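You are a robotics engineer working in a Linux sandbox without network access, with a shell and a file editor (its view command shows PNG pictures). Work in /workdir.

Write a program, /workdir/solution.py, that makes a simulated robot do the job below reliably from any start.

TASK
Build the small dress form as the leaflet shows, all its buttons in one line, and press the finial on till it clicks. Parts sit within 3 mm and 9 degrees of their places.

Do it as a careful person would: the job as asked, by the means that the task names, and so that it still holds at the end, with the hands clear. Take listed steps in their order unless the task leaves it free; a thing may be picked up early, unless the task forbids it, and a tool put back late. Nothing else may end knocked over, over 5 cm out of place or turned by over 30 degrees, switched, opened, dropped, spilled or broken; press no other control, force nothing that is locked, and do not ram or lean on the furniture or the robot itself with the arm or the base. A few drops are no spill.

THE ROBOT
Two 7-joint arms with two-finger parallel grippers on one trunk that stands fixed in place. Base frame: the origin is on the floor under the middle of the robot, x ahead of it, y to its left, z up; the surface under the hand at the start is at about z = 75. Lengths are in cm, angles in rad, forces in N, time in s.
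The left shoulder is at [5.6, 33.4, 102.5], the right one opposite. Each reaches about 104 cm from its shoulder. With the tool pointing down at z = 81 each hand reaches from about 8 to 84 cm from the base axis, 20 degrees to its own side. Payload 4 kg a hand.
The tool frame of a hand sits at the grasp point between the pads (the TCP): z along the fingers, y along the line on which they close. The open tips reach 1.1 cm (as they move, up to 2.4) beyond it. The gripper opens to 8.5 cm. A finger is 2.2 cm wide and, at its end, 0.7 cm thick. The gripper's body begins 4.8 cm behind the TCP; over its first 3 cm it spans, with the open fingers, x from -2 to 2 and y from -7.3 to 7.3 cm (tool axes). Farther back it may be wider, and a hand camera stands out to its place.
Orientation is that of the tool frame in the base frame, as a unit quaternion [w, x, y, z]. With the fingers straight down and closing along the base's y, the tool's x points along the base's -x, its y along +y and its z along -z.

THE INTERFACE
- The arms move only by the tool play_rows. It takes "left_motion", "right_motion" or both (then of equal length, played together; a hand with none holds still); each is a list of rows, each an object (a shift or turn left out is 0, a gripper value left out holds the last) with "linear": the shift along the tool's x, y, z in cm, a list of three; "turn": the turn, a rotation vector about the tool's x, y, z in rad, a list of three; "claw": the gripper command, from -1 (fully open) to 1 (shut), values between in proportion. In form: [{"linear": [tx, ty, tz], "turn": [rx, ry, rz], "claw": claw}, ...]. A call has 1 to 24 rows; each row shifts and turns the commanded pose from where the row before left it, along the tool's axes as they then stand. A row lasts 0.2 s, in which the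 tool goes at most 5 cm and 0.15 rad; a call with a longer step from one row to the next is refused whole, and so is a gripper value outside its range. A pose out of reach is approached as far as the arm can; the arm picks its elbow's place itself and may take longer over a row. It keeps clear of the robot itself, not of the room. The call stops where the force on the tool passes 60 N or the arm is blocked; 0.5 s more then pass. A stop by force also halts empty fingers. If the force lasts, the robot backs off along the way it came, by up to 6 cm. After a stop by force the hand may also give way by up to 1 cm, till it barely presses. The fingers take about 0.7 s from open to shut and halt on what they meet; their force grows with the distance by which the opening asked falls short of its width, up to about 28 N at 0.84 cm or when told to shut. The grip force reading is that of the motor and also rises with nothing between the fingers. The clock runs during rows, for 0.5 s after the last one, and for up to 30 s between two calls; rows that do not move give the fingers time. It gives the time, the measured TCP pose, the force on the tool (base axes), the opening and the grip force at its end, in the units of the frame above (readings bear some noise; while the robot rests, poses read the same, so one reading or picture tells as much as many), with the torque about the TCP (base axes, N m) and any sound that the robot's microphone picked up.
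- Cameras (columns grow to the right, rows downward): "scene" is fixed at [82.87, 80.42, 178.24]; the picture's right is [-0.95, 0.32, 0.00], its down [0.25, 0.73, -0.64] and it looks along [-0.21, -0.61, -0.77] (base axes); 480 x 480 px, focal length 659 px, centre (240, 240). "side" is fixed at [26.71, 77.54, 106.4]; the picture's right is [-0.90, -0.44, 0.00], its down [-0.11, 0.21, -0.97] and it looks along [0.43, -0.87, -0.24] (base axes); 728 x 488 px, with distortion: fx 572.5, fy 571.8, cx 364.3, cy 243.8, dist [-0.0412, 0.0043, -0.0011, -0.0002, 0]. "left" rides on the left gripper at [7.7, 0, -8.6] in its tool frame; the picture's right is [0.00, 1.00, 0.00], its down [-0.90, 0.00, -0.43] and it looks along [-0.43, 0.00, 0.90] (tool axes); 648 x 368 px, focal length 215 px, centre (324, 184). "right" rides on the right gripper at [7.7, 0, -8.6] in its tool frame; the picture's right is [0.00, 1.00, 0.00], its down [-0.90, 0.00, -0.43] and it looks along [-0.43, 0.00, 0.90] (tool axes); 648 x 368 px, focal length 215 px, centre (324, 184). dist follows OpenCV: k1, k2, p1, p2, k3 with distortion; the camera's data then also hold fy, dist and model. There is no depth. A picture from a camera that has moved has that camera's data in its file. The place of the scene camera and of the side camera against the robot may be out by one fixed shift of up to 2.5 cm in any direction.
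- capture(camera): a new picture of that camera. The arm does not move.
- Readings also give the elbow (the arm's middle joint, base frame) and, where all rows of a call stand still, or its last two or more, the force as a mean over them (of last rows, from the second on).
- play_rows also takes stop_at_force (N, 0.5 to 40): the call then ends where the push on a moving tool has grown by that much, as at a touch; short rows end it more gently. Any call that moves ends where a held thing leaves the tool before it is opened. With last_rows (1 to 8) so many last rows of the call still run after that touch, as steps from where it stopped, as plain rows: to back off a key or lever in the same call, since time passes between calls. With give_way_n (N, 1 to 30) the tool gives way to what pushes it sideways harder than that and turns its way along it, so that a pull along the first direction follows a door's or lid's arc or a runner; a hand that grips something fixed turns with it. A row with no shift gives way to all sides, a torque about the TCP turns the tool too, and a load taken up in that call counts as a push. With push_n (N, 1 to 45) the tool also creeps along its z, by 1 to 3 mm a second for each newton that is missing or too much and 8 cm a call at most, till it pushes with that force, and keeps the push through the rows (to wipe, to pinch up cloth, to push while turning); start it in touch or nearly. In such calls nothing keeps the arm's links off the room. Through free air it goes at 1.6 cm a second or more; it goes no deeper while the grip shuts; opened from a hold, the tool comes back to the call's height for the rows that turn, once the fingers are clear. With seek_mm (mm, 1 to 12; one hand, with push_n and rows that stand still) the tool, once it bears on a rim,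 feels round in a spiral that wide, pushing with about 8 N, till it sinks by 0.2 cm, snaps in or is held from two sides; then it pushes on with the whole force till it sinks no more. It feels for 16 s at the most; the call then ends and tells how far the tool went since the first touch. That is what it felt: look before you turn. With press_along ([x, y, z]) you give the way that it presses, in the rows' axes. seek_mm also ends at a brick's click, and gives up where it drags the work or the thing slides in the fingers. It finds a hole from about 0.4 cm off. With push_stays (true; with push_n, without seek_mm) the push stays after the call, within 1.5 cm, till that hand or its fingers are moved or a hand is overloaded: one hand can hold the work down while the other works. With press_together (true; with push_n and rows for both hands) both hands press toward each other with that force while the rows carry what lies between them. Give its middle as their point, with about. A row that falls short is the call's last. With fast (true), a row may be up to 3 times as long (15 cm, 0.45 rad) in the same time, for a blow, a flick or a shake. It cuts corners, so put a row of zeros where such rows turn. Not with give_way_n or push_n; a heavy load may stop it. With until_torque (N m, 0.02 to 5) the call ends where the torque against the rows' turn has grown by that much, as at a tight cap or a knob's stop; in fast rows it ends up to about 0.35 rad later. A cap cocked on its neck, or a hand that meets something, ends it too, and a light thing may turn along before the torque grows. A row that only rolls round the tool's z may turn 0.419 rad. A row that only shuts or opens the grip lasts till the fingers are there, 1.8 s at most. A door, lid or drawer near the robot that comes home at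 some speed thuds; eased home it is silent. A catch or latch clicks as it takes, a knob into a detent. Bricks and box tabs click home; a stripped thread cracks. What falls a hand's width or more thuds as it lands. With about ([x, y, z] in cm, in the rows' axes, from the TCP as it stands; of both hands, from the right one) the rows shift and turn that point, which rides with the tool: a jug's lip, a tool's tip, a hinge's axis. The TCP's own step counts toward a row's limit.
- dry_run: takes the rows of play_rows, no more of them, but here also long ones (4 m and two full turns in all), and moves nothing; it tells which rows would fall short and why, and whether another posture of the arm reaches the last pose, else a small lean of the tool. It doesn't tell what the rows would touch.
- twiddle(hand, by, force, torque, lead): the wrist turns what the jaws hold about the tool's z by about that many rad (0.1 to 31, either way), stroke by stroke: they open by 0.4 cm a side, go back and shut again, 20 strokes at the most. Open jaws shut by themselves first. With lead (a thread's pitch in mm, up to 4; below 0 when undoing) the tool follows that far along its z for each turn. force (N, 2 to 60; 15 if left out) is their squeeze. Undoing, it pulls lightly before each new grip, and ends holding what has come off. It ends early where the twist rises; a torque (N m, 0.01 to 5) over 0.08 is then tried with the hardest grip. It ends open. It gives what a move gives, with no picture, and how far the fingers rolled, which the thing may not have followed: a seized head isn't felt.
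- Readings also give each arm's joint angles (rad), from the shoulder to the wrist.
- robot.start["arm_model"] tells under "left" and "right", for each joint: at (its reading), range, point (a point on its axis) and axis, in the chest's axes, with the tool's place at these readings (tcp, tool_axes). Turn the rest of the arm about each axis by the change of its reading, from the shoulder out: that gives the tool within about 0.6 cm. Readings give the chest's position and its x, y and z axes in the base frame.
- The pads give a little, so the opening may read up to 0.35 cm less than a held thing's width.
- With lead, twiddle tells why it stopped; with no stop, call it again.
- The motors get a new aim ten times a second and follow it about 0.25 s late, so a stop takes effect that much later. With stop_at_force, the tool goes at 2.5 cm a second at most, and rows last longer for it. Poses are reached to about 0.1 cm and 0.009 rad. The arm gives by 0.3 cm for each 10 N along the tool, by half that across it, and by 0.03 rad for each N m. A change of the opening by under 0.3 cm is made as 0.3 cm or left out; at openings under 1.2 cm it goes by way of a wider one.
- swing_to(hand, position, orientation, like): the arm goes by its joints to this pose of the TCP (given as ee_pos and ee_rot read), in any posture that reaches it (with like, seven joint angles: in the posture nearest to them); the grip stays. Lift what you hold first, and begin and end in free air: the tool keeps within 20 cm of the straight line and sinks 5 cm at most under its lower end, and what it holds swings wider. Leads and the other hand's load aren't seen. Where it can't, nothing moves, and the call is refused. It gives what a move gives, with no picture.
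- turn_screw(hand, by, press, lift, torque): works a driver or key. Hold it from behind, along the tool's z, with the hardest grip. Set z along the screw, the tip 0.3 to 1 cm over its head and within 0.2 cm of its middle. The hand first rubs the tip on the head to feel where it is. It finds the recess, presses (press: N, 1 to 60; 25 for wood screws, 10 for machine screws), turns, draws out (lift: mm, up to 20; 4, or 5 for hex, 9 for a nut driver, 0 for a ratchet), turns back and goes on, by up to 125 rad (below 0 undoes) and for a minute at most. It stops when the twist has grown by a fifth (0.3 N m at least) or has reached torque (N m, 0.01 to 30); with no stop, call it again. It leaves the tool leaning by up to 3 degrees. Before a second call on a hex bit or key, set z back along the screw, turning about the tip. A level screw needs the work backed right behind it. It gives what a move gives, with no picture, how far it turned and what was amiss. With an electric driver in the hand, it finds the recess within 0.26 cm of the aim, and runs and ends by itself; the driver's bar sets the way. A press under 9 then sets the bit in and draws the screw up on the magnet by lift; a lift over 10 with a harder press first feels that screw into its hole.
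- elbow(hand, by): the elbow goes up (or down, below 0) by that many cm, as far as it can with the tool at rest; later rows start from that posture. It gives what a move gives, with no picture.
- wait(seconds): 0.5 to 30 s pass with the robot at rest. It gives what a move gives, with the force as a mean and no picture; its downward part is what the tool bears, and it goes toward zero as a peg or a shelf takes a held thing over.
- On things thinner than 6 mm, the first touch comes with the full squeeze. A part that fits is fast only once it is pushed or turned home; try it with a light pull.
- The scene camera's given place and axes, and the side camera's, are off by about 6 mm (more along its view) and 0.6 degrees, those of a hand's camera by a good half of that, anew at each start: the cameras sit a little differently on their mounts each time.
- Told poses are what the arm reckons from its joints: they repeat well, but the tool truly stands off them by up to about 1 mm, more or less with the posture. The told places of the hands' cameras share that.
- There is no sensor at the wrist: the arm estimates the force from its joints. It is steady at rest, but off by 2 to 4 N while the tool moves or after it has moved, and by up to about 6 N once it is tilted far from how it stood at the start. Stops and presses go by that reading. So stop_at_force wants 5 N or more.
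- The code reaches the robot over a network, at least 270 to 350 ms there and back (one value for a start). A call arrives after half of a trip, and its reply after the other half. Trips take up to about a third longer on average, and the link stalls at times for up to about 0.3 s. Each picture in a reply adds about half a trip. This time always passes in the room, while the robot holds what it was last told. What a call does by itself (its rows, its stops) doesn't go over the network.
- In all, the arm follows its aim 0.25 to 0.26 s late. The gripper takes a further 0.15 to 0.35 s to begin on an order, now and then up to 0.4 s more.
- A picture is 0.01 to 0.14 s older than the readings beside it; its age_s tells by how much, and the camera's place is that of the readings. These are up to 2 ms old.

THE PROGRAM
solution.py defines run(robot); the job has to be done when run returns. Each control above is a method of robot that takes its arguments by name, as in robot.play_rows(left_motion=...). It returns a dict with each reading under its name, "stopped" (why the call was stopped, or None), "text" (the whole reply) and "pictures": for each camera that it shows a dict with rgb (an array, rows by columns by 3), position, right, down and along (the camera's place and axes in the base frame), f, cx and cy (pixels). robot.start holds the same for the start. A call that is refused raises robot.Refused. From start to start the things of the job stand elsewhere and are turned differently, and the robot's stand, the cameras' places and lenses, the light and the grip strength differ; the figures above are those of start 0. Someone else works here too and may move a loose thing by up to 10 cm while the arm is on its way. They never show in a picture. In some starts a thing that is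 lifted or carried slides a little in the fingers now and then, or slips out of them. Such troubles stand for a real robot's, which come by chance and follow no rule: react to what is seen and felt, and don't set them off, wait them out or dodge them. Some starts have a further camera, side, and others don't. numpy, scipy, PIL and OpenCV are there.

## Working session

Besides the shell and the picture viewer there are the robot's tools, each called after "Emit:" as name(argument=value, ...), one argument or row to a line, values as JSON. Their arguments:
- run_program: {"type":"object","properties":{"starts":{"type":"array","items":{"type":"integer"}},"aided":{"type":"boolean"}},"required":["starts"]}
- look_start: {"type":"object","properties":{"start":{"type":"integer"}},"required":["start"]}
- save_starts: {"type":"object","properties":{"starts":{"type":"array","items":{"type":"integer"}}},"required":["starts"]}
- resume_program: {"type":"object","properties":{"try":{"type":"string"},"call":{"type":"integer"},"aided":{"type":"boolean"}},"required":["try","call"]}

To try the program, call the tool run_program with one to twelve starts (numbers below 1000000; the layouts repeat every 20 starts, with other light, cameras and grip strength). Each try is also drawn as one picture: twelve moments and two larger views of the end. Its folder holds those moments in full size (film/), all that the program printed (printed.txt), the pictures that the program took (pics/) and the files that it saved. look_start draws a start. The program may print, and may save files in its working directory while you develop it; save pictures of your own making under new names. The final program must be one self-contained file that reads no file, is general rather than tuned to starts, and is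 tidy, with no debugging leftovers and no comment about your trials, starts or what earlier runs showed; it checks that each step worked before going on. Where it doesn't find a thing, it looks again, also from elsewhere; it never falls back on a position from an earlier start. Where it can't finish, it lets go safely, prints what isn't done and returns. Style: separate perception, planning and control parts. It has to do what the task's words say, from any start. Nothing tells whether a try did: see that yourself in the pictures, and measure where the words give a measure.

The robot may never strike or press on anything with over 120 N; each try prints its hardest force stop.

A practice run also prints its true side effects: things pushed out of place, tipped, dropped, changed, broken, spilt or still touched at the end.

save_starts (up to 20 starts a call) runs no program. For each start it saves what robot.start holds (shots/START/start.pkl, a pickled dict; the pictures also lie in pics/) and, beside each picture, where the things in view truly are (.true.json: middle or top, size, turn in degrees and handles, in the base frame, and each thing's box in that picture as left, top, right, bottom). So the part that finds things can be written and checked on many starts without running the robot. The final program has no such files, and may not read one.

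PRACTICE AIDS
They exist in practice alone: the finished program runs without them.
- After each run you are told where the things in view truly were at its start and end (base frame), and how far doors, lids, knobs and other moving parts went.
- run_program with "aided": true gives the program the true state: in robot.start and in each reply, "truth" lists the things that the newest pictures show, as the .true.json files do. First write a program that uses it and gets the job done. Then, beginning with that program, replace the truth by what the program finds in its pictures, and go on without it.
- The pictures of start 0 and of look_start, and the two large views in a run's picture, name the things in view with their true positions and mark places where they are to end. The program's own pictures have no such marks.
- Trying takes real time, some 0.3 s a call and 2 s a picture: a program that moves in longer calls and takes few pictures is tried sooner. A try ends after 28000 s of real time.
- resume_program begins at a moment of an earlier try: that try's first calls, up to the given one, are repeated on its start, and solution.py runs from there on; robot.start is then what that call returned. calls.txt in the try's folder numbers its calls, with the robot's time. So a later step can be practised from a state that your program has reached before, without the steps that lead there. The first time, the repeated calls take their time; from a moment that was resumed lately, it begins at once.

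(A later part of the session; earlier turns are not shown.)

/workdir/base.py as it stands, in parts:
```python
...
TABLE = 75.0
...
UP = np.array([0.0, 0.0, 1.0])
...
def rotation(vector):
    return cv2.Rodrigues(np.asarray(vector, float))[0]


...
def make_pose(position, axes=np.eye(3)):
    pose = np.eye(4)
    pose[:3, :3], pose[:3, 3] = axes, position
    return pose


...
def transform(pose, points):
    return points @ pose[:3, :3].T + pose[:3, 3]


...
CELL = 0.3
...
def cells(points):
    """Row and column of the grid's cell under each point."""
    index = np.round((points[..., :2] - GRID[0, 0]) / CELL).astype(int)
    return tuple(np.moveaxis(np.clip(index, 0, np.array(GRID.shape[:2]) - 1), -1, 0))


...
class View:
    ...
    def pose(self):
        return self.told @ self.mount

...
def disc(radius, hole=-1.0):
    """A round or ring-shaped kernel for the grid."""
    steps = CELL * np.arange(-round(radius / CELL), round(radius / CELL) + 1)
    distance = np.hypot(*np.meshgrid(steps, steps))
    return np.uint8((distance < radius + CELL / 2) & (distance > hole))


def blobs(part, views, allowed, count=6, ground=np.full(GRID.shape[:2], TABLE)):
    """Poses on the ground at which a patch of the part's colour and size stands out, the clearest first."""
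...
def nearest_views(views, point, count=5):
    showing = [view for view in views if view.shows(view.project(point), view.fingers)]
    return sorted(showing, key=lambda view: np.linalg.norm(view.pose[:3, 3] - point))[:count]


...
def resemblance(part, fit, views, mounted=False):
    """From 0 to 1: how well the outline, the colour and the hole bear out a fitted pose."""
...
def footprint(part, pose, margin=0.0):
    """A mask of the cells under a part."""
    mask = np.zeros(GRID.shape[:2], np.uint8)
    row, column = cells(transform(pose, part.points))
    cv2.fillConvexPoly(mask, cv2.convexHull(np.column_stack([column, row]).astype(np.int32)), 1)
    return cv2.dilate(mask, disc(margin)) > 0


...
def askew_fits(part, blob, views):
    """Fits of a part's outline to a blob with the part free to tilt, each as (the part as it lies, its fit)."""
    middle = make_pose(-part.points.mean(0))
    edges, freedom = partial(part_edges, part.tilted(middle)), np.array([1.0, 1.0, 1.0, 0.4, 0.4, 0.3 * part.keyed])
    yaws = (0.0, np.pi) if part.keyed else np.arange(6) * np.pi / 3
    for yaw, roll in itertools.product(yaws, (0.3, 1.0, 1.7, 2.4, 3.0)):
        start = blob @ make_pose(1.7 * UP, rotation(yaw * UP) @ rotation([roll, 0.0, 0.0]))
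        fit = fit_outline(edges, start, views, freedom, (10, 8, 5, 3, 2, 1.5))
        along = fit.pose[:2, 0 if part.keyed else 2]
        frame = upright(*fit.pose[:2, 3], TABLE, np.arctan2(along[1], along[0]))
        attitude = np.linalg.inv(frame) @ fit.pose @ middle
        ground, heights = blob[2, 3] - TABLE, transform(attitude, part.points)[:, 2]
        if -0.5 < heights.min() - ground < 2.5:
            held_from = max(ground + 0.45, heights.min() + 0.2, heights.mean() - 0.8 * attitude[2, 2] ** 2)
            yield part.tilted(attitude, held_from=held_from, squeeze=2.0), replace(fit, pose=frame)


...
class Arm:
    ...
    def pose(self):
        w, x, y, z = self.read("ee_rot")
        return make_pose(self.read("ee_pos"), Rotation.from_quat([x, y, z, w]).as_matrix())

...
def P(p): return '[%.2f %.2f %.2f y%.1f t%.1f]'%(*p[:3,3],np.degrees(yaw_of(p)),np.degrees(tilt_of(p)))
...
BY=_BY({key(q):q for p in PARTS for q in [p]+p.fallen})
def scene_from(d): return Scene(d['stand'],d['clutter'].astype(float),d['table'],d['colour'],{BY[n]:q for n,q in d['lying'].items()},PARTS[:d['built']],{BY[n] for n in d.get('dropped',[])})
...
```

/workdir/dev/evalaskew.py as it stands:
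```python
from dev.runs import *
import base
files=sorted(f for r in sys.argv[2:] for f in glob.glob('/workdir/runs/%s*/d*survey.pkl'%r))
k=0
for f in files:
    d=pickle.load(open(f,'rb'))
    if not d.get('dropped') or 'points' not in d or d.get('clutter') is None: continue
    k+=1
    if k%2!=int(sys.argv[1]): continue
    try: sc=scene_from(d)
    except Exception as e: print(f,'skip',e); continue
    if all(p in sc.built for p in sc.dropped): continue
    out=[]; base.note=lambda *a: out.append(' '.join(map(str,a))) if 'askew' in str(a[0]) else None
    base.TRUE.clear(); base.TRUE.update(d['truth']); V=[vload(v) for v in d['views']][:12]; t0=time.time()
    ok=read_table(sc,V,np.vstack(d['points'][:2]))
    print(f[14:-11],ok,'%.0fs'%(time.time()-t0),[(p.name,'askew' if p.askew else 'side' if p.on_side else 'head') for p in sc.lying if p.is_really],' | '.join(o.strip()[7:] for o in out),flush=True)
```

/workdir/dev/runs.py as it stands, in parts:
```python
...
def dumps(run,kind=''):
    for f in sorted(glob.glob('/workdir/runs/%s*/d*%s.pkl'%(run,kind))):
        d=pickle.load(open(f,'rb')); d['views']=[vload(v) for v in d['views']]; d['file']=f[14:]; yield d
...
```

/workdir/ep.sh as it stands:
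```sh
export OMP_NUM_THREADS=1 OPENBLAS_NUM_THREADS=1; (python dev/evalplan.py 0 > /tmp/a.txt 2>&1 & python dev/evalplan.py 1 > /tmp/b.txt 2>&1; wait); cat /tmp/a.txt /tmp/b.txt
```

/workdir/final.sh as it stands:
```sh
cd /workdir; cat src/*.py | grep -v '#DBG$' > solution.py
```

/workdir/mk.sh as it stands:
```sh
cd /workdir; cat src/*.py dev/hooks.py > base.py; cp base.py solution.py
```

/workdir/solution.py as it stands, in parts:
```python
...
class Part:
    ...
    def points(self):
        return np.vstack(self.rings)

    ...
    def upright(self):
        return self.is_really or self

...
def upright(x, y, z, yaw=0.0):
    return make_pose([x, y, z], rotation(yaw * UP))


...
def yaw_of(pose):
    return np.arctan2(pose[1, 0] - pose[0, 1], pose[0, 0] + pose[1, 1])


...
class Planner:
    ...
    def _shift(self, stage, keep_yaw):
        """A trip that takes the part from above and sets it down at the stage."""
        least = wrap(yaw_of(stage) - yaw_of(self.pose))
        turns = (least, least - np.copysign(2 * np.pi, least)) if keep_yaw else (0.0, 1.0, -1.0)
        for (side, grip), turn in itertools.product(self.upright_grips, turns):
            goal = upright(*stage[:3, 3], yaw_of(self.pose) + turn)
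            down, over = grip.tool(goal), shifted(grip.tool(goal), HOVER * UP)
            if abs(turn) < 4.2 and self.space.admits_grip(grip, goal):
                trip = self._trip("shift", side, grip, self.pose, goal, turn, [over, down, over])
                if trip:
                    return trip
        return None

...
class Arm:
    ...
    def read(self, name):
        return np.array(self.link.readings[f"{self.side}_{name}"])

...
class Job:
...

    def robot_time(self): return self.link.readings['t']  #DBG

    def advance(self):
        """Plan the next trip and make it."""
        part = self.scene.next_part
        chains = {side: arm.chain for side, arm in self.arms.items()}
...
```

Emit:
run_program(
  starts=[11,6],
  aided=true,
)

```text
start 11: the program ran to its end; ended at 1694 s after 781 calls; force stops 0; side effects: none; picture: runs/032_start11/film.png
truly, at the start (base frame, cm): dress form foot middle [67.6, 10.2, 87.2], turned 175.0 degrees; turned column middle [45.9, -10.4, 76.6], turned -159.0 degrees; hip disc middle [46.1, 8.7, 75.4], turned 82.0 degrees; blue slice middle [55.3, 32.1, 75.8], turned 55.0 degrees; yellow slice middle [43.0, -39.6, 75.8], turned -41.0 degrees; green slice middle [43.6, 18.5, 75.8], turned -169.0 degrees; pink slice middle [65.3, 24.6, 75.8], turned 175.0 degrees; purple slice middle [48.4, -2.5, 75.8], turned -44.0 degrees; orange slice middle [68.0, -3.8, 75.8], turned 89.0 degrees; teal slice middle [64.1, -35.6, 75.8], turned -78.0 degrees; red slice middle [43.0, 31.8, 75.8], turned 78.0 degrees; cream shoulder slice middle [56.7, 20.4, 76.0], turned -81.0 degrees; neck piece middle [73.5, 36.1, 75.7], turned -115.0 degrees; neck ring middle [56.2, 5.6, 75.4], turned -44.0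 degrees; top finial middle [57.8, -14.4, 76.3], turned -178.0 degrees
truly, at the end (base frame, cm): dress form foot middle [67.6, 10.2, 87.2], turned 175.0 degrees; turned column middle [67.0, -18.3, 83.4], turned -159.0 degrees; hip disc middle [46.1, 8.7, 75.4], turned 82.0 degrees; blue slice middle [56.1, 32.3, 75.8], turned 55.0 degrees; yellow slice middle [43.0, -39.6, 75.8], turned -41.0 degrees; green slice middle [43.6, 18.5, 75.8], turned -169.0 degrees; pink slice middle [65.3, 24.6, 75.8], turned 175.0 degrees; purple slice middle [48.4, -2.5, 75.8], turned -44.0 degrees; orange slice middle [57.9, -2.8, 75.8], turned 2.0 degrees; teal slice middle [64.1, -35.6, 75.8], turned -78.0 degrees; red slice middle [67.4, -18.4, 81.0], turned 89.0 degrees; cream shoulder slice middle [54.8, 14.8, 76.0], turned -68.0 degrees; neck piece middle [73.5, 36.1, 75.7], turned -115.0 degrees; neck ring middle [56.2, 5.6, 75.4], turned -44.0 degrees; top finial middle [57.8, -14.4, 76.3], turned -178.0 degrees; book middle [72.4, -50.1, 78.9], turned -88.0 degrees

start 6: the program ran to its end; ended at 1724 s after 785 calls; force stops 0; side effects: none; picture: runs/032_start6/film.png
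truly, at the start (base frame, cm): dress form foot middle [71.8, -9.6, 87.2], turned -89.0 degrees; turned column middle [60.8, -4.9, 76.6], turned -19.0 degrees; hip disc middle [69.1, 2.3, 75.4], turned 61.0 degrees; blue slice middle [65.8, 28.5, 75.8], turned -89.0 degrees; yellow slice middle [75.5, -38.6, 75.8], turned -6.0 degrees; green slice middle [57.2, 9.2, 75.8], turned -85.0 degrees; pink slice middle [75.8, 28.3, 75.8], turned 50.0 degrees; purple slice middle [65.4, -34.6, 75.8], turned 69.0 degrees; orange slice middle [80.9, 4.1, 75.8], turned -158.0 degrees; teal slice middle [64.2, -23.3, 75.8], turned 43.0 degrees; red slice middle [54.3, 24.1, 75.8], turned 174.0 degrees; cream shoulder slice middle [70.4, 12.7, 76.0], turned 124.0 degrees; neck piece middle [83.6, 11.3, 75.7], turned 93.0 degrees; neck ring middle [54.0, -30.4, 75.4], turned -35.0 degrees; top finial middle [54.1, -38.6, 76.3], turned 73.0 degrees
truly, at the end (base frame, cm): dress form foot middle [71.8, -9.6, 87.2], turned -89.0 degrees; turned column middle [75.7, -23.3, 81.8], turned 17.0 degrees; hip disc middle [69.1, 2.3, 75.4], turned 61.0 degrees; blue slice middle [66.3, 29.1, 75.8], turned -82.0 degrees; yellow slice middle [75.5, -38.6, 75.8], turned -6.0 degrees; green slice middle [57.2, 9.2, 75.8], turned -85.0 degrees; pink slice middle [75.8, 28.3, 75.8], turned 50.0 degrees; purple slice middle [65.4, -34.6, 75.8], turned 69.0 degrees; orange slice middle [75.9, 8.9, 75.8], turned -178.0 degrees; teal slice middle [64.2, -23.3, 75.8], turned 43.0 degrees; red slice middle [54.3, 24.1, 75.8], turned 174.0 degrees; cream shoulder slice middle [57.5, -12.9, 76.0], turned -68.0 degrees; neck piece middle [83.6, 11.3, 75.7], turned 93.0 degrees; neck ring middle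 [54.0, -30.4, 75.4], turned -35.0 degrees; top finial middle [54.1, -38.6, 76.3], turned 73.0 degrees
```

```bash
cd /workdir && for s in 11 6; do echo "=== $s"; grep -E "====|askew|SETBACK|NOPLAN|cannot| call |  grip|blocked" runs/032_start$s/log.txt | awk '!(/askew\?/ && / 0.0 None/ && !/ 0.5 0.0/)' | cut -c1-135 | uniq; done
```

```text
=== 11
==== case shoulder slice on
134.1 call 71 d 3 shoulder slice tip left lean 0.0 yaw 3.14 to [54.53 32.64 76.70 y-67.3 t0.0]
  grip 3.82 3.65 32.5 [0.2 0.5 0.2]
    askew? shoulder slice 0.5 0.83 (np.float64(0.9), '[54.55 32.46 77.50 y107.2 t167.3]') T[54.6, 32.5, 77.6] y-67.0 t0
    askew? blue slice 0.5 0.0 None T[55.3, 32.1, 75.8] y55.0 t0
    askew? shoulder slice 0.64 0.85 (np.float64(0.91), '[54.55 32.48 77.58 y114.3 t170.6]') T[54.6, 32.5, 77.6] y-67.0 t0
428.7 call 204 d 7 shoulder slice tip left lean 0.0 yaw 0.0 to [55.00 15.00 74.70 y113.0 t0.0]
  grip 3.84 3.73 33.0 [-0.3  0.5  6.4]
==== end shoulder slice True T[54.8, 14.8, 76.0] y-68.0 t0
==== case red slice book
604.0 call 292 d 11 red slice tip left lean 0.5 yaw 0.0 to [67.00 -18.30 80.30 y90.0 t0.0]
  grip 4.8 4.6 25.2 [-2.8  0.8  2.5]
    askew? red slice 0.5 0.0 None T[67.3, -18.4, 81.0] y89.0 t0
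==== end red slice None T[67.3, -18.4, 81.0] y89.0 t0
==== case orange slice book
900.3 call 426 d 15 orange slice tip right lean 0.0 yaw 3.14 to [67.00 -18.30 80.30 y0.0 t0.0]
  grip 5.66 5.6 32.6 [-0.3 -1.2  0.9]
    askew? orange slice 0.5 0.58 (np.float64(0.72), '[67.02 -19.59 81.82 y-178.5 t2.3]') T[67.0, -18.9, 82.6] y0.0 t0
    askew? red slice 0.5 0.0 None T[67.4, -18.4, 81.0] y89.0 t0
    askew? orange slice 0.5 0.68 (np.float64(0.85), '[67.00 -19.60 81.87 y-179.3 t2.0]') T[67.0, -18.9, 82.6] y0.0 t0
    askew? red slice 0.5 0.0 None T[67.4, -18.4, 81.0] y89.0 t0
1203.0 call 560 d 19 orange slice tip right lean 0.25 yaw 0.0 to [58.00 -3.00 68.22 y-179.3 t0.0]
  grip 5.66 5.65 32.1 [0.7 0.6 2.6]
    askew? red slice 0.5 0.55 (np.float64(0.84), '[67.12 -18.50 80.34 y89.6 t2.4]') T[67.4, -18.4, 81.0] y89.0 t0
==== end orange slice True T[57.9, -2.8, 75.8] y2.0 t0
==== case turned column book
1387.8 call 648 d 23 turned column tip right lean 0.0 yaw 3.4 to [67.00 -18.30 80.30 y0.0 t0.0]
  grip 3.44 3.33 32.3 [ 0.1 -1.7  0.7]
    askew? turned column 0.5 0.0 None T[67.0, -18.3, 83.4] y-159.0 t0
    askew? red slice 0.5 0.08 (np.float64(0.71), '[67.15 -18.48 80.34 y89.6 t2.9]') T[67.4, -18.4, 81.0] y89.0 t0
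    askew? turned column 0.5 0.0 None T[67.0, -18.3, 83.4] y-159.0 t0
    askew? red slice 0.5 0.03 (np.float64(0.83), '[67.16 -18.54 80.27 y88.8 t1.8]') T[67.4, -18.4, 81.0] y89.0 t0
==== end turned column None T[67.0, -18.3, 83.4] y-159.0 t0
=== 6
==== case shoulder slice on
143.4 call 71 d 3 shoulder slice tip left lean 0.25 yaw 0.0 to [66.97 28.47 76.70 y148.6 t0.0]
  grip 3.82 3.63 29.6 [0.  0.7 0.9]
    askew? shoulder slice 0.5 0.86 (np.float64(0.89), '[67.01 28.41 77.52 y-37.1 t172.1]') T[66.9, 28.5, 77.6] y149.0 t0
    askew? blue slice 0.5 0.0 None T[65.8, 28.5, 75.8] y-89.0 t0
439.8 call 204 d 7 shoulder slice shift left lean 0.0 yaw 0.0 to [68.50 21.00 75.00 y-114.6 t0.0]
  grip 3.82 3.71 29.2 [ 0.7 -2.2  5.5]
483.9 call 222 d 10 shoulder slice tip right lean 1.03 yaw 0.0 to [59.55 -16.62 79.98 y-63.6 t114.6]
  grip 3.82 3.63 29.5 [ 1.7 -3.  -0.6]
683.7 call 314 d 14 shoulder slice shift right lean 0.0 yaw 3.14 to [58.00 -13.50 75.00 y-114.6 t0.0]
  grip 3.82 3.59 29.7 [0.3 0.8 1.2]
725.6 call 332 d 17 shoulder slice tip right lean 1.03 yaw 0.0 to [59.25 -16.75 79.98 y-69.0 t114.6]
  grip 3.82 3.67 29.7 [ 0.  -3.5  0.1]
==== end shoulder slice True T[57.5, -12.9, 76.0] y-68.0 t0
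==== case red slice book
cannot place
==== case orange slice book
920.4 call 425 d 21 orange slice tip right lean 0.75 yaw 0.0 to [75.70 -23.40 80.10 y179.9 t0.0]
  grip 5.66 5.62 29.9 [-0.7 -1.4 -1.2]
    askew? orange slice 0.5 0.0 None T[75.6, -22.8, 81.0] y-180.0 t0
    askew? orange slice 0.5 0.7 (np.float64(0.76), '[75.71 -22.14 80.24 y1.5 t2.0]') T[75.6, -22.8, 81.0] y-180.0 t0
1229.1 call 561 d 25 orange slice tip right lean 0.5 yaw 3.14 to [76.00 9.00 69.88 y1.5 t0.0]
  grip 5.66 5.62 29.7 [-1.1 -1.  -2.3]
==== end orange slice True T[75.9, 8.9, 75.8] y-178.0 t0
==== case turned column book
1416.7 call 651 d 29 turned column tip right lean 0.0 yaw 4.19 to [75.70 -23.40 80.10 y0.0 t0.0]
  grip 3.44 3.31 29.8 [ 0.3  0.5 -1.1]
    askew? turned column 0.5 0.0 None T[75.7, -23.3, 81.8] y17.0 t0
==== end turned column None T[75.7, -23.3, 81.8] y17.0 t0
```

```bash
cd /workdir && cat > t.py <<'EOF'
from dev.runs import *
import base; base.note=print
for run,k,name,c in [('032_start11',3,'red slice',[67.3,-18.4,81]),('032_start6',-1,'turned column',[75.7,-23.3,81.8])]:
  d=list(dumps(run,'survey'))[k]
  sc=scene_from(d); V=d['views']; c=np.array(c); part=BY[name]
  print(d['file'],len(V),sc.clutter[cells(c)], ndimage.distance_transform_edt(~sc.table)[cells(c)]*CELL)
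  ground = np.where(ndimage.morphological_gradient(sc.clutter, 3) == 0, sc.clutter, TABLE)
  allowed = cv2.dilate(np.uint8(sc.table), disc(12.0)) > 0
  for o,q in sc.lying.items():
    if o.upright is not part: allowed&=~footprint(o,q)
  bl=list(blobs(replace(part,rim=False,bored=False),V,allowed,8,ground)); print([P(b) for b in bl])
  b=min(bl,key=lambda b:np.linalg.norm(b[:2,3]-c[:2]))
  near=nearest_views(V,c,7)
  for way,fit in askew_fits(part,b,near):
    if fit.match>.4: print(round(fit.match,2),round(resemblance(way,fit,near),2),P(fit.pose@way.attitude))
EOF
python t.py
```

```text
032_start11/d013_survey.pkl 24 80.1875 1.5
['[67.21 -18.58 80.19 y-89.7 t0.0]', '[67.24 -16.76 80.19 y-89.2 t0.0]']
0.49 0.31 [67.83 -18.27 81.76 y-92.9 t47.7]
0.6 0.39 [67.61 -18.45 82.67 y-78.1 t157.3]
0.55 0.33 [67.53 -18.63 82.81 y24.8 t165.0]
032_start6/d031_survey.pkl 24 75.0 0.0
['[90.95 -3.62 75.00 y90.0 t0.0]', '[88.25 14.90 75.00 y-41.7 t0.0]', '[88.00 28.35 75.00 y81.8 t0.0]', '[53.95 -38.84 75.00 y-2.3 t0.0]', '[87.94 21.90 75.00 y-87.4 t0.0]', '[82.90 11.09 75.00 y69.2 t0.0]', '[77.31 -24.53 80.19 y65.8 t0.0]', '[90.94 -2.05 75.00 y81.6 t0.0]']
```

```bash
cd /workdir && cat > /tmp/e.py <<'EOF'
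import sys; sys.path.insert(0,'/workdir')
from dev.sub import *
sub('33_find','''(0.3, 1.0, 1.7, 2.4, 3.0)):
        start = blob @ make_pose(1.7 * UP, rotation(yaw * UP) @ rotation([roll, 0.0, 0.0]))
''','''(0.0, 0.4, 1.0, 1.7, 2.4, 3.1)):
        axes = rotation(yaw * UP) @ rotation([roll, 0.0, 0.0])
        start = blob @ make_pose((0.3 - np.min(transform(middle, part.points) @ axes[2])) * UP, axes)
''')
EOF
python /tmp/e.py && sh mk.sh; export OMP_NUM_THREADS=1 OPENBLAS_NUM_THREADS=1; sed -i 's/if all(p in sc.built for p in sc.dropped): continue/if all(p in sc.built for p in sc.dropped) or int(f[-14:-11])>int(os.environ.get("MAXD",999)): continue/' dev/evalaskew.py; (MAXD=23 timeout 570 python -m dev.evalaskew 0 032 031_start11 030 > /tmp/a.txt 2>&1 & MAXD=23 timeout 570 python -m dev.evalaskew 1 032 031_start11 030 > /tmp/b.txt 2>&1; wait); sort /tmp/a.txt /tmp/b.txt | sed 's/np.float64//g' | cut -c1-330
```

```text
030_start111/d001 True 5s [('shoulder slice', 'askew')] shoulder slice 0.5 0.8 ((0.88), '[65.57 23.17 76.87 y26.7 t106.1]') T[66.0, 22.2, 76.7] y26.0 t106
030_start111/d005 True 2s [] shoulder slice 0.92 0.0 None T[56.0, -2.2, 76.0] y26.0 t0
031_start11/d007 True 5s [('green slice', 'askew')] green slice 0.56 0.63 ((0.87), '[59.55 10.28 75.75 y179.6 t11.5]') T[59.4, 10.3, 76.5] y180.0 t10
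031_start11/d017 True 4s [] green slice 0.84 0.0 None T[47.4, -21.3, 75.8] y76.0 t0
031_start11/d021 False 8s [('purple slice', 'askew')] yellow slice 0.5 0.16 ((0.78), '[42.97 -39.72 75.01 y-41.3 t0.4]') T[43.0, -39.6, 75.8] y-41.0 t0 | green slice 0.81 0.0 None T[47.4, -21.3, 75.8] y76.0 t0 | purple slice 0.52 0.72 ((0.95), '[45.61 -37.88 76.17 y-128.9 t25.1]') T[45.6, -37.3, 77.0] y50.0 t26
032_start11/d005 False 8s [('shoulder slice', 'askew')] blue slice 0.5 0.0 None T[55.3, 32.1, 75.8] y55.0 t0 | shoulder slice 0.5 0.82 ((0.89), '[54.56 32.46 77.50 y107.6 t168.3]') T[54.6, 32.5, 77.6] y-67.0 t0
032_start11/d009 True 5s [] blue slice 0.85 0.0 None T[56.1, 32.3, 75.8] y55.0 t0 | shoulder slice 0.89 0.0 None T[54.8, 14.8, 76.0] y-68.0 t0
032_start11/d013 True 6s [('red slice', 'askew')] blue slice 0.85 0.0 None T[56.1, 32.3, 75.8] y55.0 t0 | red slice 0.5 0.57 ((0.81), '[67.12 -18.50 80.34 y89.5 t1.9]') T[67.3, -18.4, 81.0] y89.0 t0 | shoulder slice 0.88 0.0 None T[54.8, 14.8, 76.0] y-68.0 t0
032_start11/d017 False 8s [('orange slice', 'askew')] blue slice 0.86 0.0 None T[56.1, 32.3, 75.8] y55.0 t0 | orange slice 0.5 0.57 ((0.72), '[67.02 -19.59 81.82 y-178.5 t2.4]') T[67.0, -18.9, 82.6] y0.0 t0 | red slice 0.5 0.0 None T[67.4, -18.4, 81.0] y89.0 t0 | shoulder slice 0.87 0.0 None T[54.8, 14.8, 76.0] y-68.0 t0
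032_start11/d021 True 6s [('red slice', 'askew')] blue slice 0.86 0.0 None T[56.1, 32.3, 75.8] y55.0 t0 | orange slice 0.87 0.0 None T[57.9, -2.8, 75.8] y2.0 t0 | red slice 0.5 0.56 ((0.82), '[67.13 -18.50 80.33 y89.5 t2.3]') T[67.4, -18.4, 81.0] y89.0 t0 | shoulder slice 0.89 0.0 None T[54.8, 14.8, 76.0] y-68.0 t0
032_start6/d005 False 8s [('shoulder slice', 'askew')] blue slice 0.5 0.0 None T[65.8, 28.5, 75.8] y-89.0 t0 | shoulder slice 0.5 0.85 ((0.88), '[67.01 28.41 77.52 y142.7 t172.1]') T[66.9, 28.5, 77.6] y149.0 t0
032_start6/d012 True 4s [('shoulder slice', 'head')] blue slice 0.8 0.0 None T[66.3, 29.1, 75.8] y-82.0 t0 | shoulder slice 0.79 0.0 None T[58.5, -13.7, 76.1] y116.0 t179
032_start6/d019 True 4s [] blue slice 0.82 0.0 None T[66.3, 29.1, 75.8] y-82.0 t0 | shoulder slice 0.89 0.0 None T[57.5, -12.9, 76.0] y-68.0 t0
032_start6/d023 True 7s [('orange slice', 'askew')] blue slice 0.79 0.0 None T[66.3, 29.1, 75.8] y-82.0 t0 | orange slice 0.5 0.63 ((0.68), '[75.73 -22.17 80.24 y1.1 t1.2]') T[75.6, -22.8, 81.0] y-180.0 t0 | shoulder slice 0.9 0.0 None T[57.5, -12.9, 76.0] y-68.0 t0
```

```bash
cd /workdir && cp -r src /tmp/src_032 && timeout 575 sh ep.sh 2>&1 | cut -c1-200 | tail -24
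```

```text
40 1.5s l(0.50){off0 x65 z106}R207 R176 lR267 rR267 lR267 l(0.25)R267 R267 L87 rR267 {off1 x56 z106}R267+ lR267 R176 L117 {off0 x61 z103}R176 Pr252-1
42 0.9s {off0 x48 z103}L92+ R183 lR183 {off2 x46 z106}L183+ l{off0 x43 z107}R183 l(0.25){off0 x53 z106}R183+ L183 {off0 x53 z106}R183+ {off11 x53 z103}R183 {off2 x44 z106}R183+ {off0 x46 z106}R183+ {o
44 1.9s {off2 x48 z103}R190 rL160 lR220+ r(0.25)R220+ lR220+ l(0.25)R220+ rR220+ l(0.25)R220+ rR220+ R220+ lR220+ L160 r{off0 x61 z106}L160 {off0 x57 z106}L160 Pl175-1
46 1.0s {off0 x60 z103}L150 R240 L91 rPUSH5(0.25)*r(0.50)R271 R271 l(0.25)R271 r(-0.25)R271+ r(0.75)R271 r(0.25)R271 lR271 l(0.25)R271 L150+ {off2 x53 z106}L150 {off2 x53 z107}L150 Pl166-1
48 0.8s <should>l(0.50){off0 x62 z103}L149 R208+ lL89 l(0.50)L89 lL89 l(0.25)R269 rL89 l(0.25)L89 rL89 lR269 r(0.25)R269 r(0.50)R208+ L149 {off0 x69 z103}R208+ Pr179-1
13 1.2s {off1 x48 z106}L167 R167 <neck p>r(0.25)lR167+ {off2 x40 z106}L167+ rR167 lR167 r(0.25)R167 l{off0 x56 z106}R167+ rPUSH5r*R167 l{off0 x47 z106}R167+ lR167 {off0 x49 z106}L167 R167 r(0.25){off0
35 0.9s {off0 x45 z107}L180 R180 lR180 rR180 lR180 l*R180 r*R180 l(-0.25){off0 x46 z106}R180 R180 l{off1 x43 z107}R180 l{off0 x55 z106}R180+ {off7 x59 z89}r(0.25){off0 x55 z106}R180 {off0 x45 z107}L18
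39 1.1s {off1 x51 z103}L97 R216+ L97+ R277 lL97 l(0.25)L97 l(0.50)*L97 l(0.50)L97 rL97 L97 lL97 {off2 x56 z106}L126 R247 {off0 x62 z103}R187 Pr247-1
41 3.3s {off0 x56 z103}R214+ R185 <neck p>l(0.25)lR185 rR185 lR185 l(0.50){off0 x56 z106}R185 rR185 l{off0 x56 z106}R185 rPUSH8(0.50)*rR185 l{off0 x50 z107}R185 l{off0 x56 z106}R185 {off0 x56 z106}R18
43 1.9s {off0 x59 z103}R166 L166 lR166+ rR166 lR166+ l{off0 x55 z106}R166 rR166 l{off0 x56 z106}R166 rPUSH3*r(0.25)R166 lR166+ l{off0 x57 z107}R166+ r(0.50){off0 x56 z106}L196 L136+ {off0 x52 z107}L16
45 1.3s {off0 x56 z103}L199 R199 lR260+ rR260 L80+ l*R260 rR260 lR260 rR260 lR260 lPUSH5(0.25)*l{off4 x48 z107}R260 r(0.50)R199 L109+ {off1 x51 z103}L109 Pr185-1
47 1.2s r(0.25){off4 x46 z103}L202 R172 l{off4 x46 z106}R172+ r{off4 x46 z106}R172+ l{off4 x46 z106}R172+ l{off4 x46 z106}R172+ r(0.25)R172 l(0.50){off3 x48 z106}R172+ {off0 x50 z106}L172+ l{off4 x46 
49 3.1s <should>l{off0 x56 z106}R176 R176 lR266 rR266+ L86+ lR266 rR266 lR266 rR266 lR266 l{off0 x55 z106}R266 L115 r(-0.25)R176 {off0 x56 z106}L115+ Pr250-1
31 0.8s {off0 x45 z103}L205 R205 lR175 rR175 R175 lR175 lR175 rR175 rR175 lR175+ lR175 {off5 x68 z106}R205+ R205 {off0 x55 z107}L175 Pr190-1
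37 0.7s {off1 x47 z103}L163 lL163 l(0.25)L104 rPUSH3l(0.75)L104 lL104 l(0.25)L104 L104 lL104 rL104 lL104 L104 R223+ {off1 x58 z106}L163 {off0 x51 z106}L163 Pr194-1
```

```bash
cd /workdir && cat src/30_camera.py src/32_fit.py; sed -n 30,90p src/40_chain.py
```

```text
# ======================================================================================
# Perception: cameras, finding the parts, and fitting their outlines.
# ======================================================================================

class View:
    """A picture from a hand's camera. `mount` corrects the camera's told place."""

    def __init__(self, picture, tool, opening, mount=np.eye(4)):
        self.rgb = np.ascontiguousarray(picture["rgb"])
        self.smooth = cv2.GaussianBlur(self.rgb.astype(np.float32), (0, 0), 0.6)
        axes = np.column_stack([picture["right"], picture["down"], picture["along"]])
        self.told = make_pose(picture["position"], Rotation.from_matrix(axes).as_matrix())
        self.focal = picture["f"]
        self.centre = np.array([picture["cx"], picture["cy"]]) - 0.5
        self.tool, self.opening, self.mount = tool, opening, mount

    @property
    def pose(self):
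        return self.told @ self.mount

    def project(self, points):
        pose = self.pose
        local = (points - pose[:3, 3]) @ pose[:3, :3]
        return self.centre + self.focal * local[..., :2] / np.maximum(local[..., 2:], 0.5)

    def rays(self, pixels):
        flat = (np.asarray(pixels, float) - self.centre) / self.focal
        return unit(np.concatenate([flat, np.ones_like(flat[..., :1])], -1) @ self.pose[:3, :3].T)

    def cover(self, solids, margin=2):
        """A mask of the pixels that these convex clouds of points cover."""
        mask = np.zeros(self.rgb.shape[:2], np.uint8)
        for solid in solids:
            hull = cv2.convexHull(np.round(self.project(solid)).astype(np.int32))
            cv2.fillConvexPoly(mask, hull, 1)
        return cv2.dilate(mask, np.ones((2 * margin + 1,) * 2, np.uint8)) > 0

    @cached_property
    def fingers(self):
        return self.cover([transform(self.tool, solid) for solid in finger_solids(self.opening)], 4)

    def sample(self, image, pixels):
        """The image's values at pixels that are given as a two-dimensional array of places."""
        return cv2.remap(image, pixels.astype(np.float32), None, cv2.INTER_LINEAR,
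                         borderMode=cv2.BORDER_REPLICATE)

    def shows(self, pixels, hidden):
        """Which of the pixels lie in the picture and outside the mask `hidden`."""
        column, row = np.moveaxis(np.round(pixels).astype(int), -1, 0)
        rows, columns = hidden.shape
        inside = (column > 1) & (column < columns - 2) & (row > 1) & (row < rows - 2)
        return inside & ~hidden[np.clip(row, 0, rows - 1), np.clip(column, 0, columns - 1)]


def match_features(views):
    """For each pair of views: the two views and the pixels at which they show the same features."""
    sift = cv2.SIFT_create(2500, contrastThreshold=0.015)
    features = []
    for view in views:
        grey = cv2.resize(cv2.cvtColor(view.rgb, cv2.COLOR_RGB2GRAY), None, fx=2, fy=2,
                          interpolation=cv2.INTER_CUBIC)
        points, descriptors = sift.detectAndCompute(grey, None)
        if len(points) > 2:
            features.append((view, (np.array([point.pt for point in points]) - 0.75) / 2, descriptors))
    pairs = []
    for (first, here, these), (second, there, those) in itertools.combinations(features, 2):
        nearest = cv2.BFMatcher().knnMatch(these, those, k=2)
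        good = np.array([(a.queryIdx, a.trainIdx) for a, b in nearest if a.distance < 0.75 * b.distance], int)
        if len(good):
            pairs.append((first, here[good[:, 0]], second, there[good[:, 1]]))
    return pairs


def ray_misses(first, here, second, there):
    """How far, in pixels, the two rays of each match pass by each other."""
    a, b = first.rays(here), second.rays(there)
    base = unit(second.pose[:3, 3] - first.pose[:3, 3])
    lever = np.hypot(*(np.linalg.norm(np.cross(base, ray), axis=1) for ray in (a, b)))
    return first.focal * (np.cross(a, b) @ base) / lever


def calibrate(views, pairs):
    """Find the camera's true place on its mount, and correct the views by it."""

    def misses(step):
        for view in views:
            view.mount = nudged(np.eye(4), step)
        return np.concatenate([ray_misses(*pair) for pair in pairs])

    step, spread = np.zeros(6), np.array([0.35, 0.35, 0.35, 0.006, 0.006, 0.006])
    for gate, scale in ((10.0, 2.0), (3.0, 0.6), (1.2, 0.3)):
        close = np.abs(misses(step)) < gate
        step = least_squares(lambda s: np.r_[misses(s)[close], 0.3 * s / spread], step, loss="cauchy",
                             f_scale=scale, x_scale=spread).x
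    misses(step)
    return views[0].mount


def triangulate(pairs):
    """The places of the matched features."""
    points = []
    for first, here, second, there in pairs:
        a, b = first.rays(here), second.rays(there)
        normal = np.cross(a, b)
        sine = np.linalg.norm(normal, axis=1)
        depth = np.sum(np.cross(second.pose[:3, 3] - first.pose[:3, 3], b) * normal, 1) / np.maximum(sine, 0.01) ** 2
        sound = (np.abs(ray_misses(first, here, second, there)) < 1.0) & (sine > 0.15) & (depth > 8)
        points.append((first.pose[:3, 3] + depth[:, None] * a)[sound])
    return np.vstack(points)


def silhouette(view, pose, rings):
    """The segments, as pairs of points, that bound the picture of a convex stack of rings."""
    points = np.vstack(rings)
    hull = cv2.convexHull(view.project(transform(pose, points)).astype(np.float32), returnPoints=False).ravel()
    return np.stack([points[hull], points[np.roll(hull, -1)]], 1)


def loop(ring):
    return np.stack([ring, np.roll(ring, -1, 0)], 1)


def edge_points(view, pose, segments, hidden, spacing=2.0):
    """Points spread along the segments' pictures, with their pixels and the normals there."""
    ends = view.project(transform(pose, segments))
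    run = ends[:, 1] - ends[:, 0]
    lengths = np.maximum(np.linalg.norm(run, axis=1), 1e-6)
    total = np.cumsum(lengths)
    marks = np.arange(spacing / 2, total[-1], max(spacing, total[-1] / 400))
    index = np.searchsorted(total, marks)
    share = 1 - (total[index] - marks) / lengths[index]
    points = segments[index, 0] + share[:, None] * (segments[index, 1] - segments[index, 0])
    pixels = view.project(transform(pose, points))
    normals = (run / lengths[:, None])[index] @ [[0, -1], [1, 0]]
    off_corner = (lengths[index] < 8) | (np.minimum(share, 1 - share) * lengths[index] > 1.5)
    keep = view.shows(pixels, hidden) & off_corner
    return points[keep], pixels[keep], normals[keep]


def search_edges(view, pixels, normals, reach):
    """How far along each normal the picture has an edge, and that edge's contrast."""
    offsets = np.arange(-reach - 1.0, reach + 1.01, 0.5)
    lines = pixels[:, None] + offsets[:, None] * normals[:, None]
    along = (normals @ [[0, 1], [-1, 0]])[:, None]
    profile = sum(view.sample(view.smooth, lines + side * along) for side in (-1, 0, 1)) / 3
    slope = np.linalg.norm(profile[:, 2:] - profile[:, :-2], axis=2)
    before, middle, after = slope[:, :-2], slope[:, 1:-1], slope[:, 2:]
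    peaks = np.where((middle >= before) & (middle >= after), middle, 0.0)
    best = np.argmax(np.sqrt(peaks) * np.exp(-0.5 * (offsets[2:-2] / reach) ** 2), axis=1)
    before, middle, after, peaks = (array[np.arange(len(best)), best] for array in (before, middle, after, peaks))
    fraction = (after - before) / np.maximum(2 * (2 * middle - before - after), 1e-6)
    return offsets[2:-2][best] + 0.5 * np.clip(fraction, -0.5, 0.5), peaks


@dataclass
class Fit:
    pose: np.ndarray
    match: float
    count: int


def fit_outline(edges, pose, views, freedom, reaches=(6, 4, 2.5, 1.5, 1.5), hidden=None, carried=None):
    """Move a model until its edges lie on those in the views.

    `edges(view, pose)` gives the model's visible segments and `freedom` how far it is likely to be
    from `pose` along and about its own axes. `carried` tells how it has moved from view to view.
    """
    hidden = hidden or [view.fingers for view in views]
    carried = carried or [np.eye(4)] * len(views)
    stiffness = 1 / np.maximum(freedom, 1e-6) ** 2
    moved, match, count = np.zeros(6), 0.0, 0
    for reach in reaches:
        rows = []
        for view, mask, motion in zip(views, hidden, carried):
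            seen = motion @ pose
            points, pixels, normals = edge_points(view, seen, edges(view, seen), mask)
            if len(points):
                slopes = [np.sum((view.project(transform(nudged(seen, 1e-3 * step), points)) - pixels) * normals, 1)
                          for step in np.eye(6)]
                rows.append(np.column_stack([1e3 * np.transpose(slopes), *search_edges(view, pixels, normals, reach)]))
        if not rows:
            return Fit(pose, 0.0, 0)
        rows = np.vstack(rows)
        slopes, offsets, contrast = rows[:, :6], rows[:, 6], rows[:, 7]
        step = np.zeros(6)
        for scale in np.geomspace(reach / 1.5, reach / 5, 5):
            misses = offsets - slopes @ step
            weights = np.clip((contrast - 3) / 15, 0, 1) / (1 + (misses / scale) ** 2) ** 2
            weighted = slopes.T * weights
            step = np.linalg.solve(weighted @ slopes + np.diag(stiffness), weighted @ offsets - stiffness * moved)
        pose, moved = nudged(pose, step), moved + step
        match, count = np.mean((np.abs(offsets - slopes @ step) < 0.7) & (contrast > 4)), len(rows)
    return Fit(pose, match, count)
            turned = turned @ rotation(axis * angle)
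            points.append(points[-1] + turned @ link)
        return np.array(points), np.array(axes), make_pose(points[-1], turned @ self.tool)

    def follow(self, joints, pose):
        """The least joint motion that brings the tool to a nearby pose, as the arm does it."""
        weights = np.array([0.01, 0.01, 0.01, 1.0, 1.0, 1.0])
        for _ in range(8):
            points, axes, now = self.forward(joints)
            spin = cv2.Rodrigues(pose[:3, :3] @ now[:3, :3].T)[0].ravel()
            error = np.r_[pose[:3, 3] - now[:3, 3], spin] * weights
            if np.linalg.norm(error) < 1e-3:
                return joints if np.all((joints > self.low) & (joints < self.high)) else None
            jacobian = np.vstack([np.cross(axes, points[-1] - points[:-1]).T, axes.T]) * weights[:, None]
            joints = joints + jacobian.T @ np.linalg.solve(jacobian @ jacobian.T + 1e-5 * np.eye(6), error)
        return None

    def solve(self, pose, swivel, bend):
        """Joints for a pose, with the elbow swung outward by `swivel` and the wrist bent to `bend` (+1, -1)."""
        reach = pose[:3, 3] - self.hand * pose[:3, 2] - self.shoulder
        distance = np.linalg.norm(reach)
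        cosine = (self.upper ** 2 + distance ** 2 - self.fore ** 2) / (2 * self.upper * distance)
        if cosine >= 1:
            return None
        along = reach / distance
        left = unit(np.cross(UP, along))
        aside = np.cos(swivel) * np.cross(along, left) + self.sign * np.sin(swivel) * left
        upper = cosine * along + np.sqrt(1 - cosine ** 2) * aside
        fore = unit(reach - self.upper * upper)
        hinge = unit(np.cross(upper, fore))
        shoulder = np.column_stack([np.cross(hinge, upper), hinge, upper])
        elbow = np.arccos(upper @ fore)
        wrist = (shoulder @ rotation([0.0, elbow, 0.0])).T @ pose[:3, :3] @ self.tool.T
        first, last = (self._euler(matrix) for matrix in (shoulder, wrist))
        if bend < 0:
            last = last * [1, -1, 1] + [np.pi, 0.0, np.pi]
        senses = self.axes[:, 1] + self.axes[:, 2]
        return self.follow(wrap(np.r_[first, elbow, last] * np.sign(senses)), pose)

    @staticmethod
    def _euler(matrix):
        """The turns about z, y and z that make up a rotation."""
        return np.array([np.arctan2(matrix[1, 2], matrix[0, 2]), np.arccos(np.clip(matrix[2, 2], -1, 1)),
                         np.arctan2(matrix[2, 1], -matrix[2, 0])])

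    def limbs(self, joints):
        """Points along the forearm (the first six) and the hand."""
        points = self.forward(joints)[0]
        return np.vstack([np.linspace(points[3], points[5], 6), np.linspace(points[5], points[7], 5)[1:]])

    def stretch(self, pose):
        """How far the wrist is from the shoulder."""
        return np.linalg.norm(pose[:3, 3] - self.hand * pose[:3, 2] - self.shoulder)

    def reaches(self, pose):
        return any(self.solve(pose, swivel, bend) is not None for bend in (1, -1) for swivel in (0.7, 0.2, 1.1))
```

```bash
cd /workdir && grep -c -iE "noplan|FAIL|Error" /tmp/a.txt /tmp/b.txt; cat > /tmp/e.py <<'EOF'
import sys; sys.path.insert(0,'/workdir')
from dev.sub import *
sub('42_plan','goal = upright(*stage[:3, 3], yaw_of(self.pose) + turn)','goal = upright(*stage[:2, 3], TABLE - self.part.points[:, 2].min(), yaw_of(self.pose) + turn)')
EOF
python /tmp/e.py; sh mk.sh; sh final.sh; awk 'length>120' solution.py; grep -nE "note\(|dump\(|DEBUG|STATE|Spy|open\(" solution.py; python - <<'EOF'
import ast,collections
src=open('/workdir/solution.py').read(); t=ast.parse(src)
names=collections.Counter(n.id for n in ast.walk(t) if isinstance(n,ast.Name) and isinstance(n.ctx,ast.Load))+collections.Counter(n.attr for n in ast.walk(t) if isinstance(n,ast.Attribute))
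print('unused',[n.name for n in ast.walk(t) if isinstance(n,(ast.FunctionDef,ast.ClassDef)) and not names[n.name] and not n.name.startswith('__')])
print(len(src.splitlines()))
EOF
python -c "import solution"; grep -n -B2 -A2 "^    def advance" solution.py; cp solution.py final_v1.py
```

```text
/tmp/a.txt:0
/tmp/b.txt:0
unused []
1896
1855-
1856-
1857:    def advance(self):
1858-        """Plan the next trip and make it."""
1859-        part = self.scene.next_part
```

```bash
cd /workdir && python - <<'EOF'
import sys; sys.path.insert(0,'/workdir')
from dev.sub import *
sub('60_job',"""            raise

    def robot_time(self): return self.link.readings['t']  #DBG

""","""            raise
    def robot_time(self): return self.link.readings['t']  #DBG

""")
EOF
sh mk.sh; sh final.sh; python - <<'EOF'
import re
s=open('/workdir/solution.py').read()
print([s[:m.start()].count('\n') for m in re.finditer(r'\n\n\n    ',s)], [s[:m.start()].count('\n') for m in re.finditer(r'\n\n\n\n',s)], len(re.findall(r' +\n',s)))
EOF
cp solution.py final_v1.py; md5sum solution.py
```

```text
[] [] 0
42535179a9861ec03b2618f83949f51f  solution.py
```

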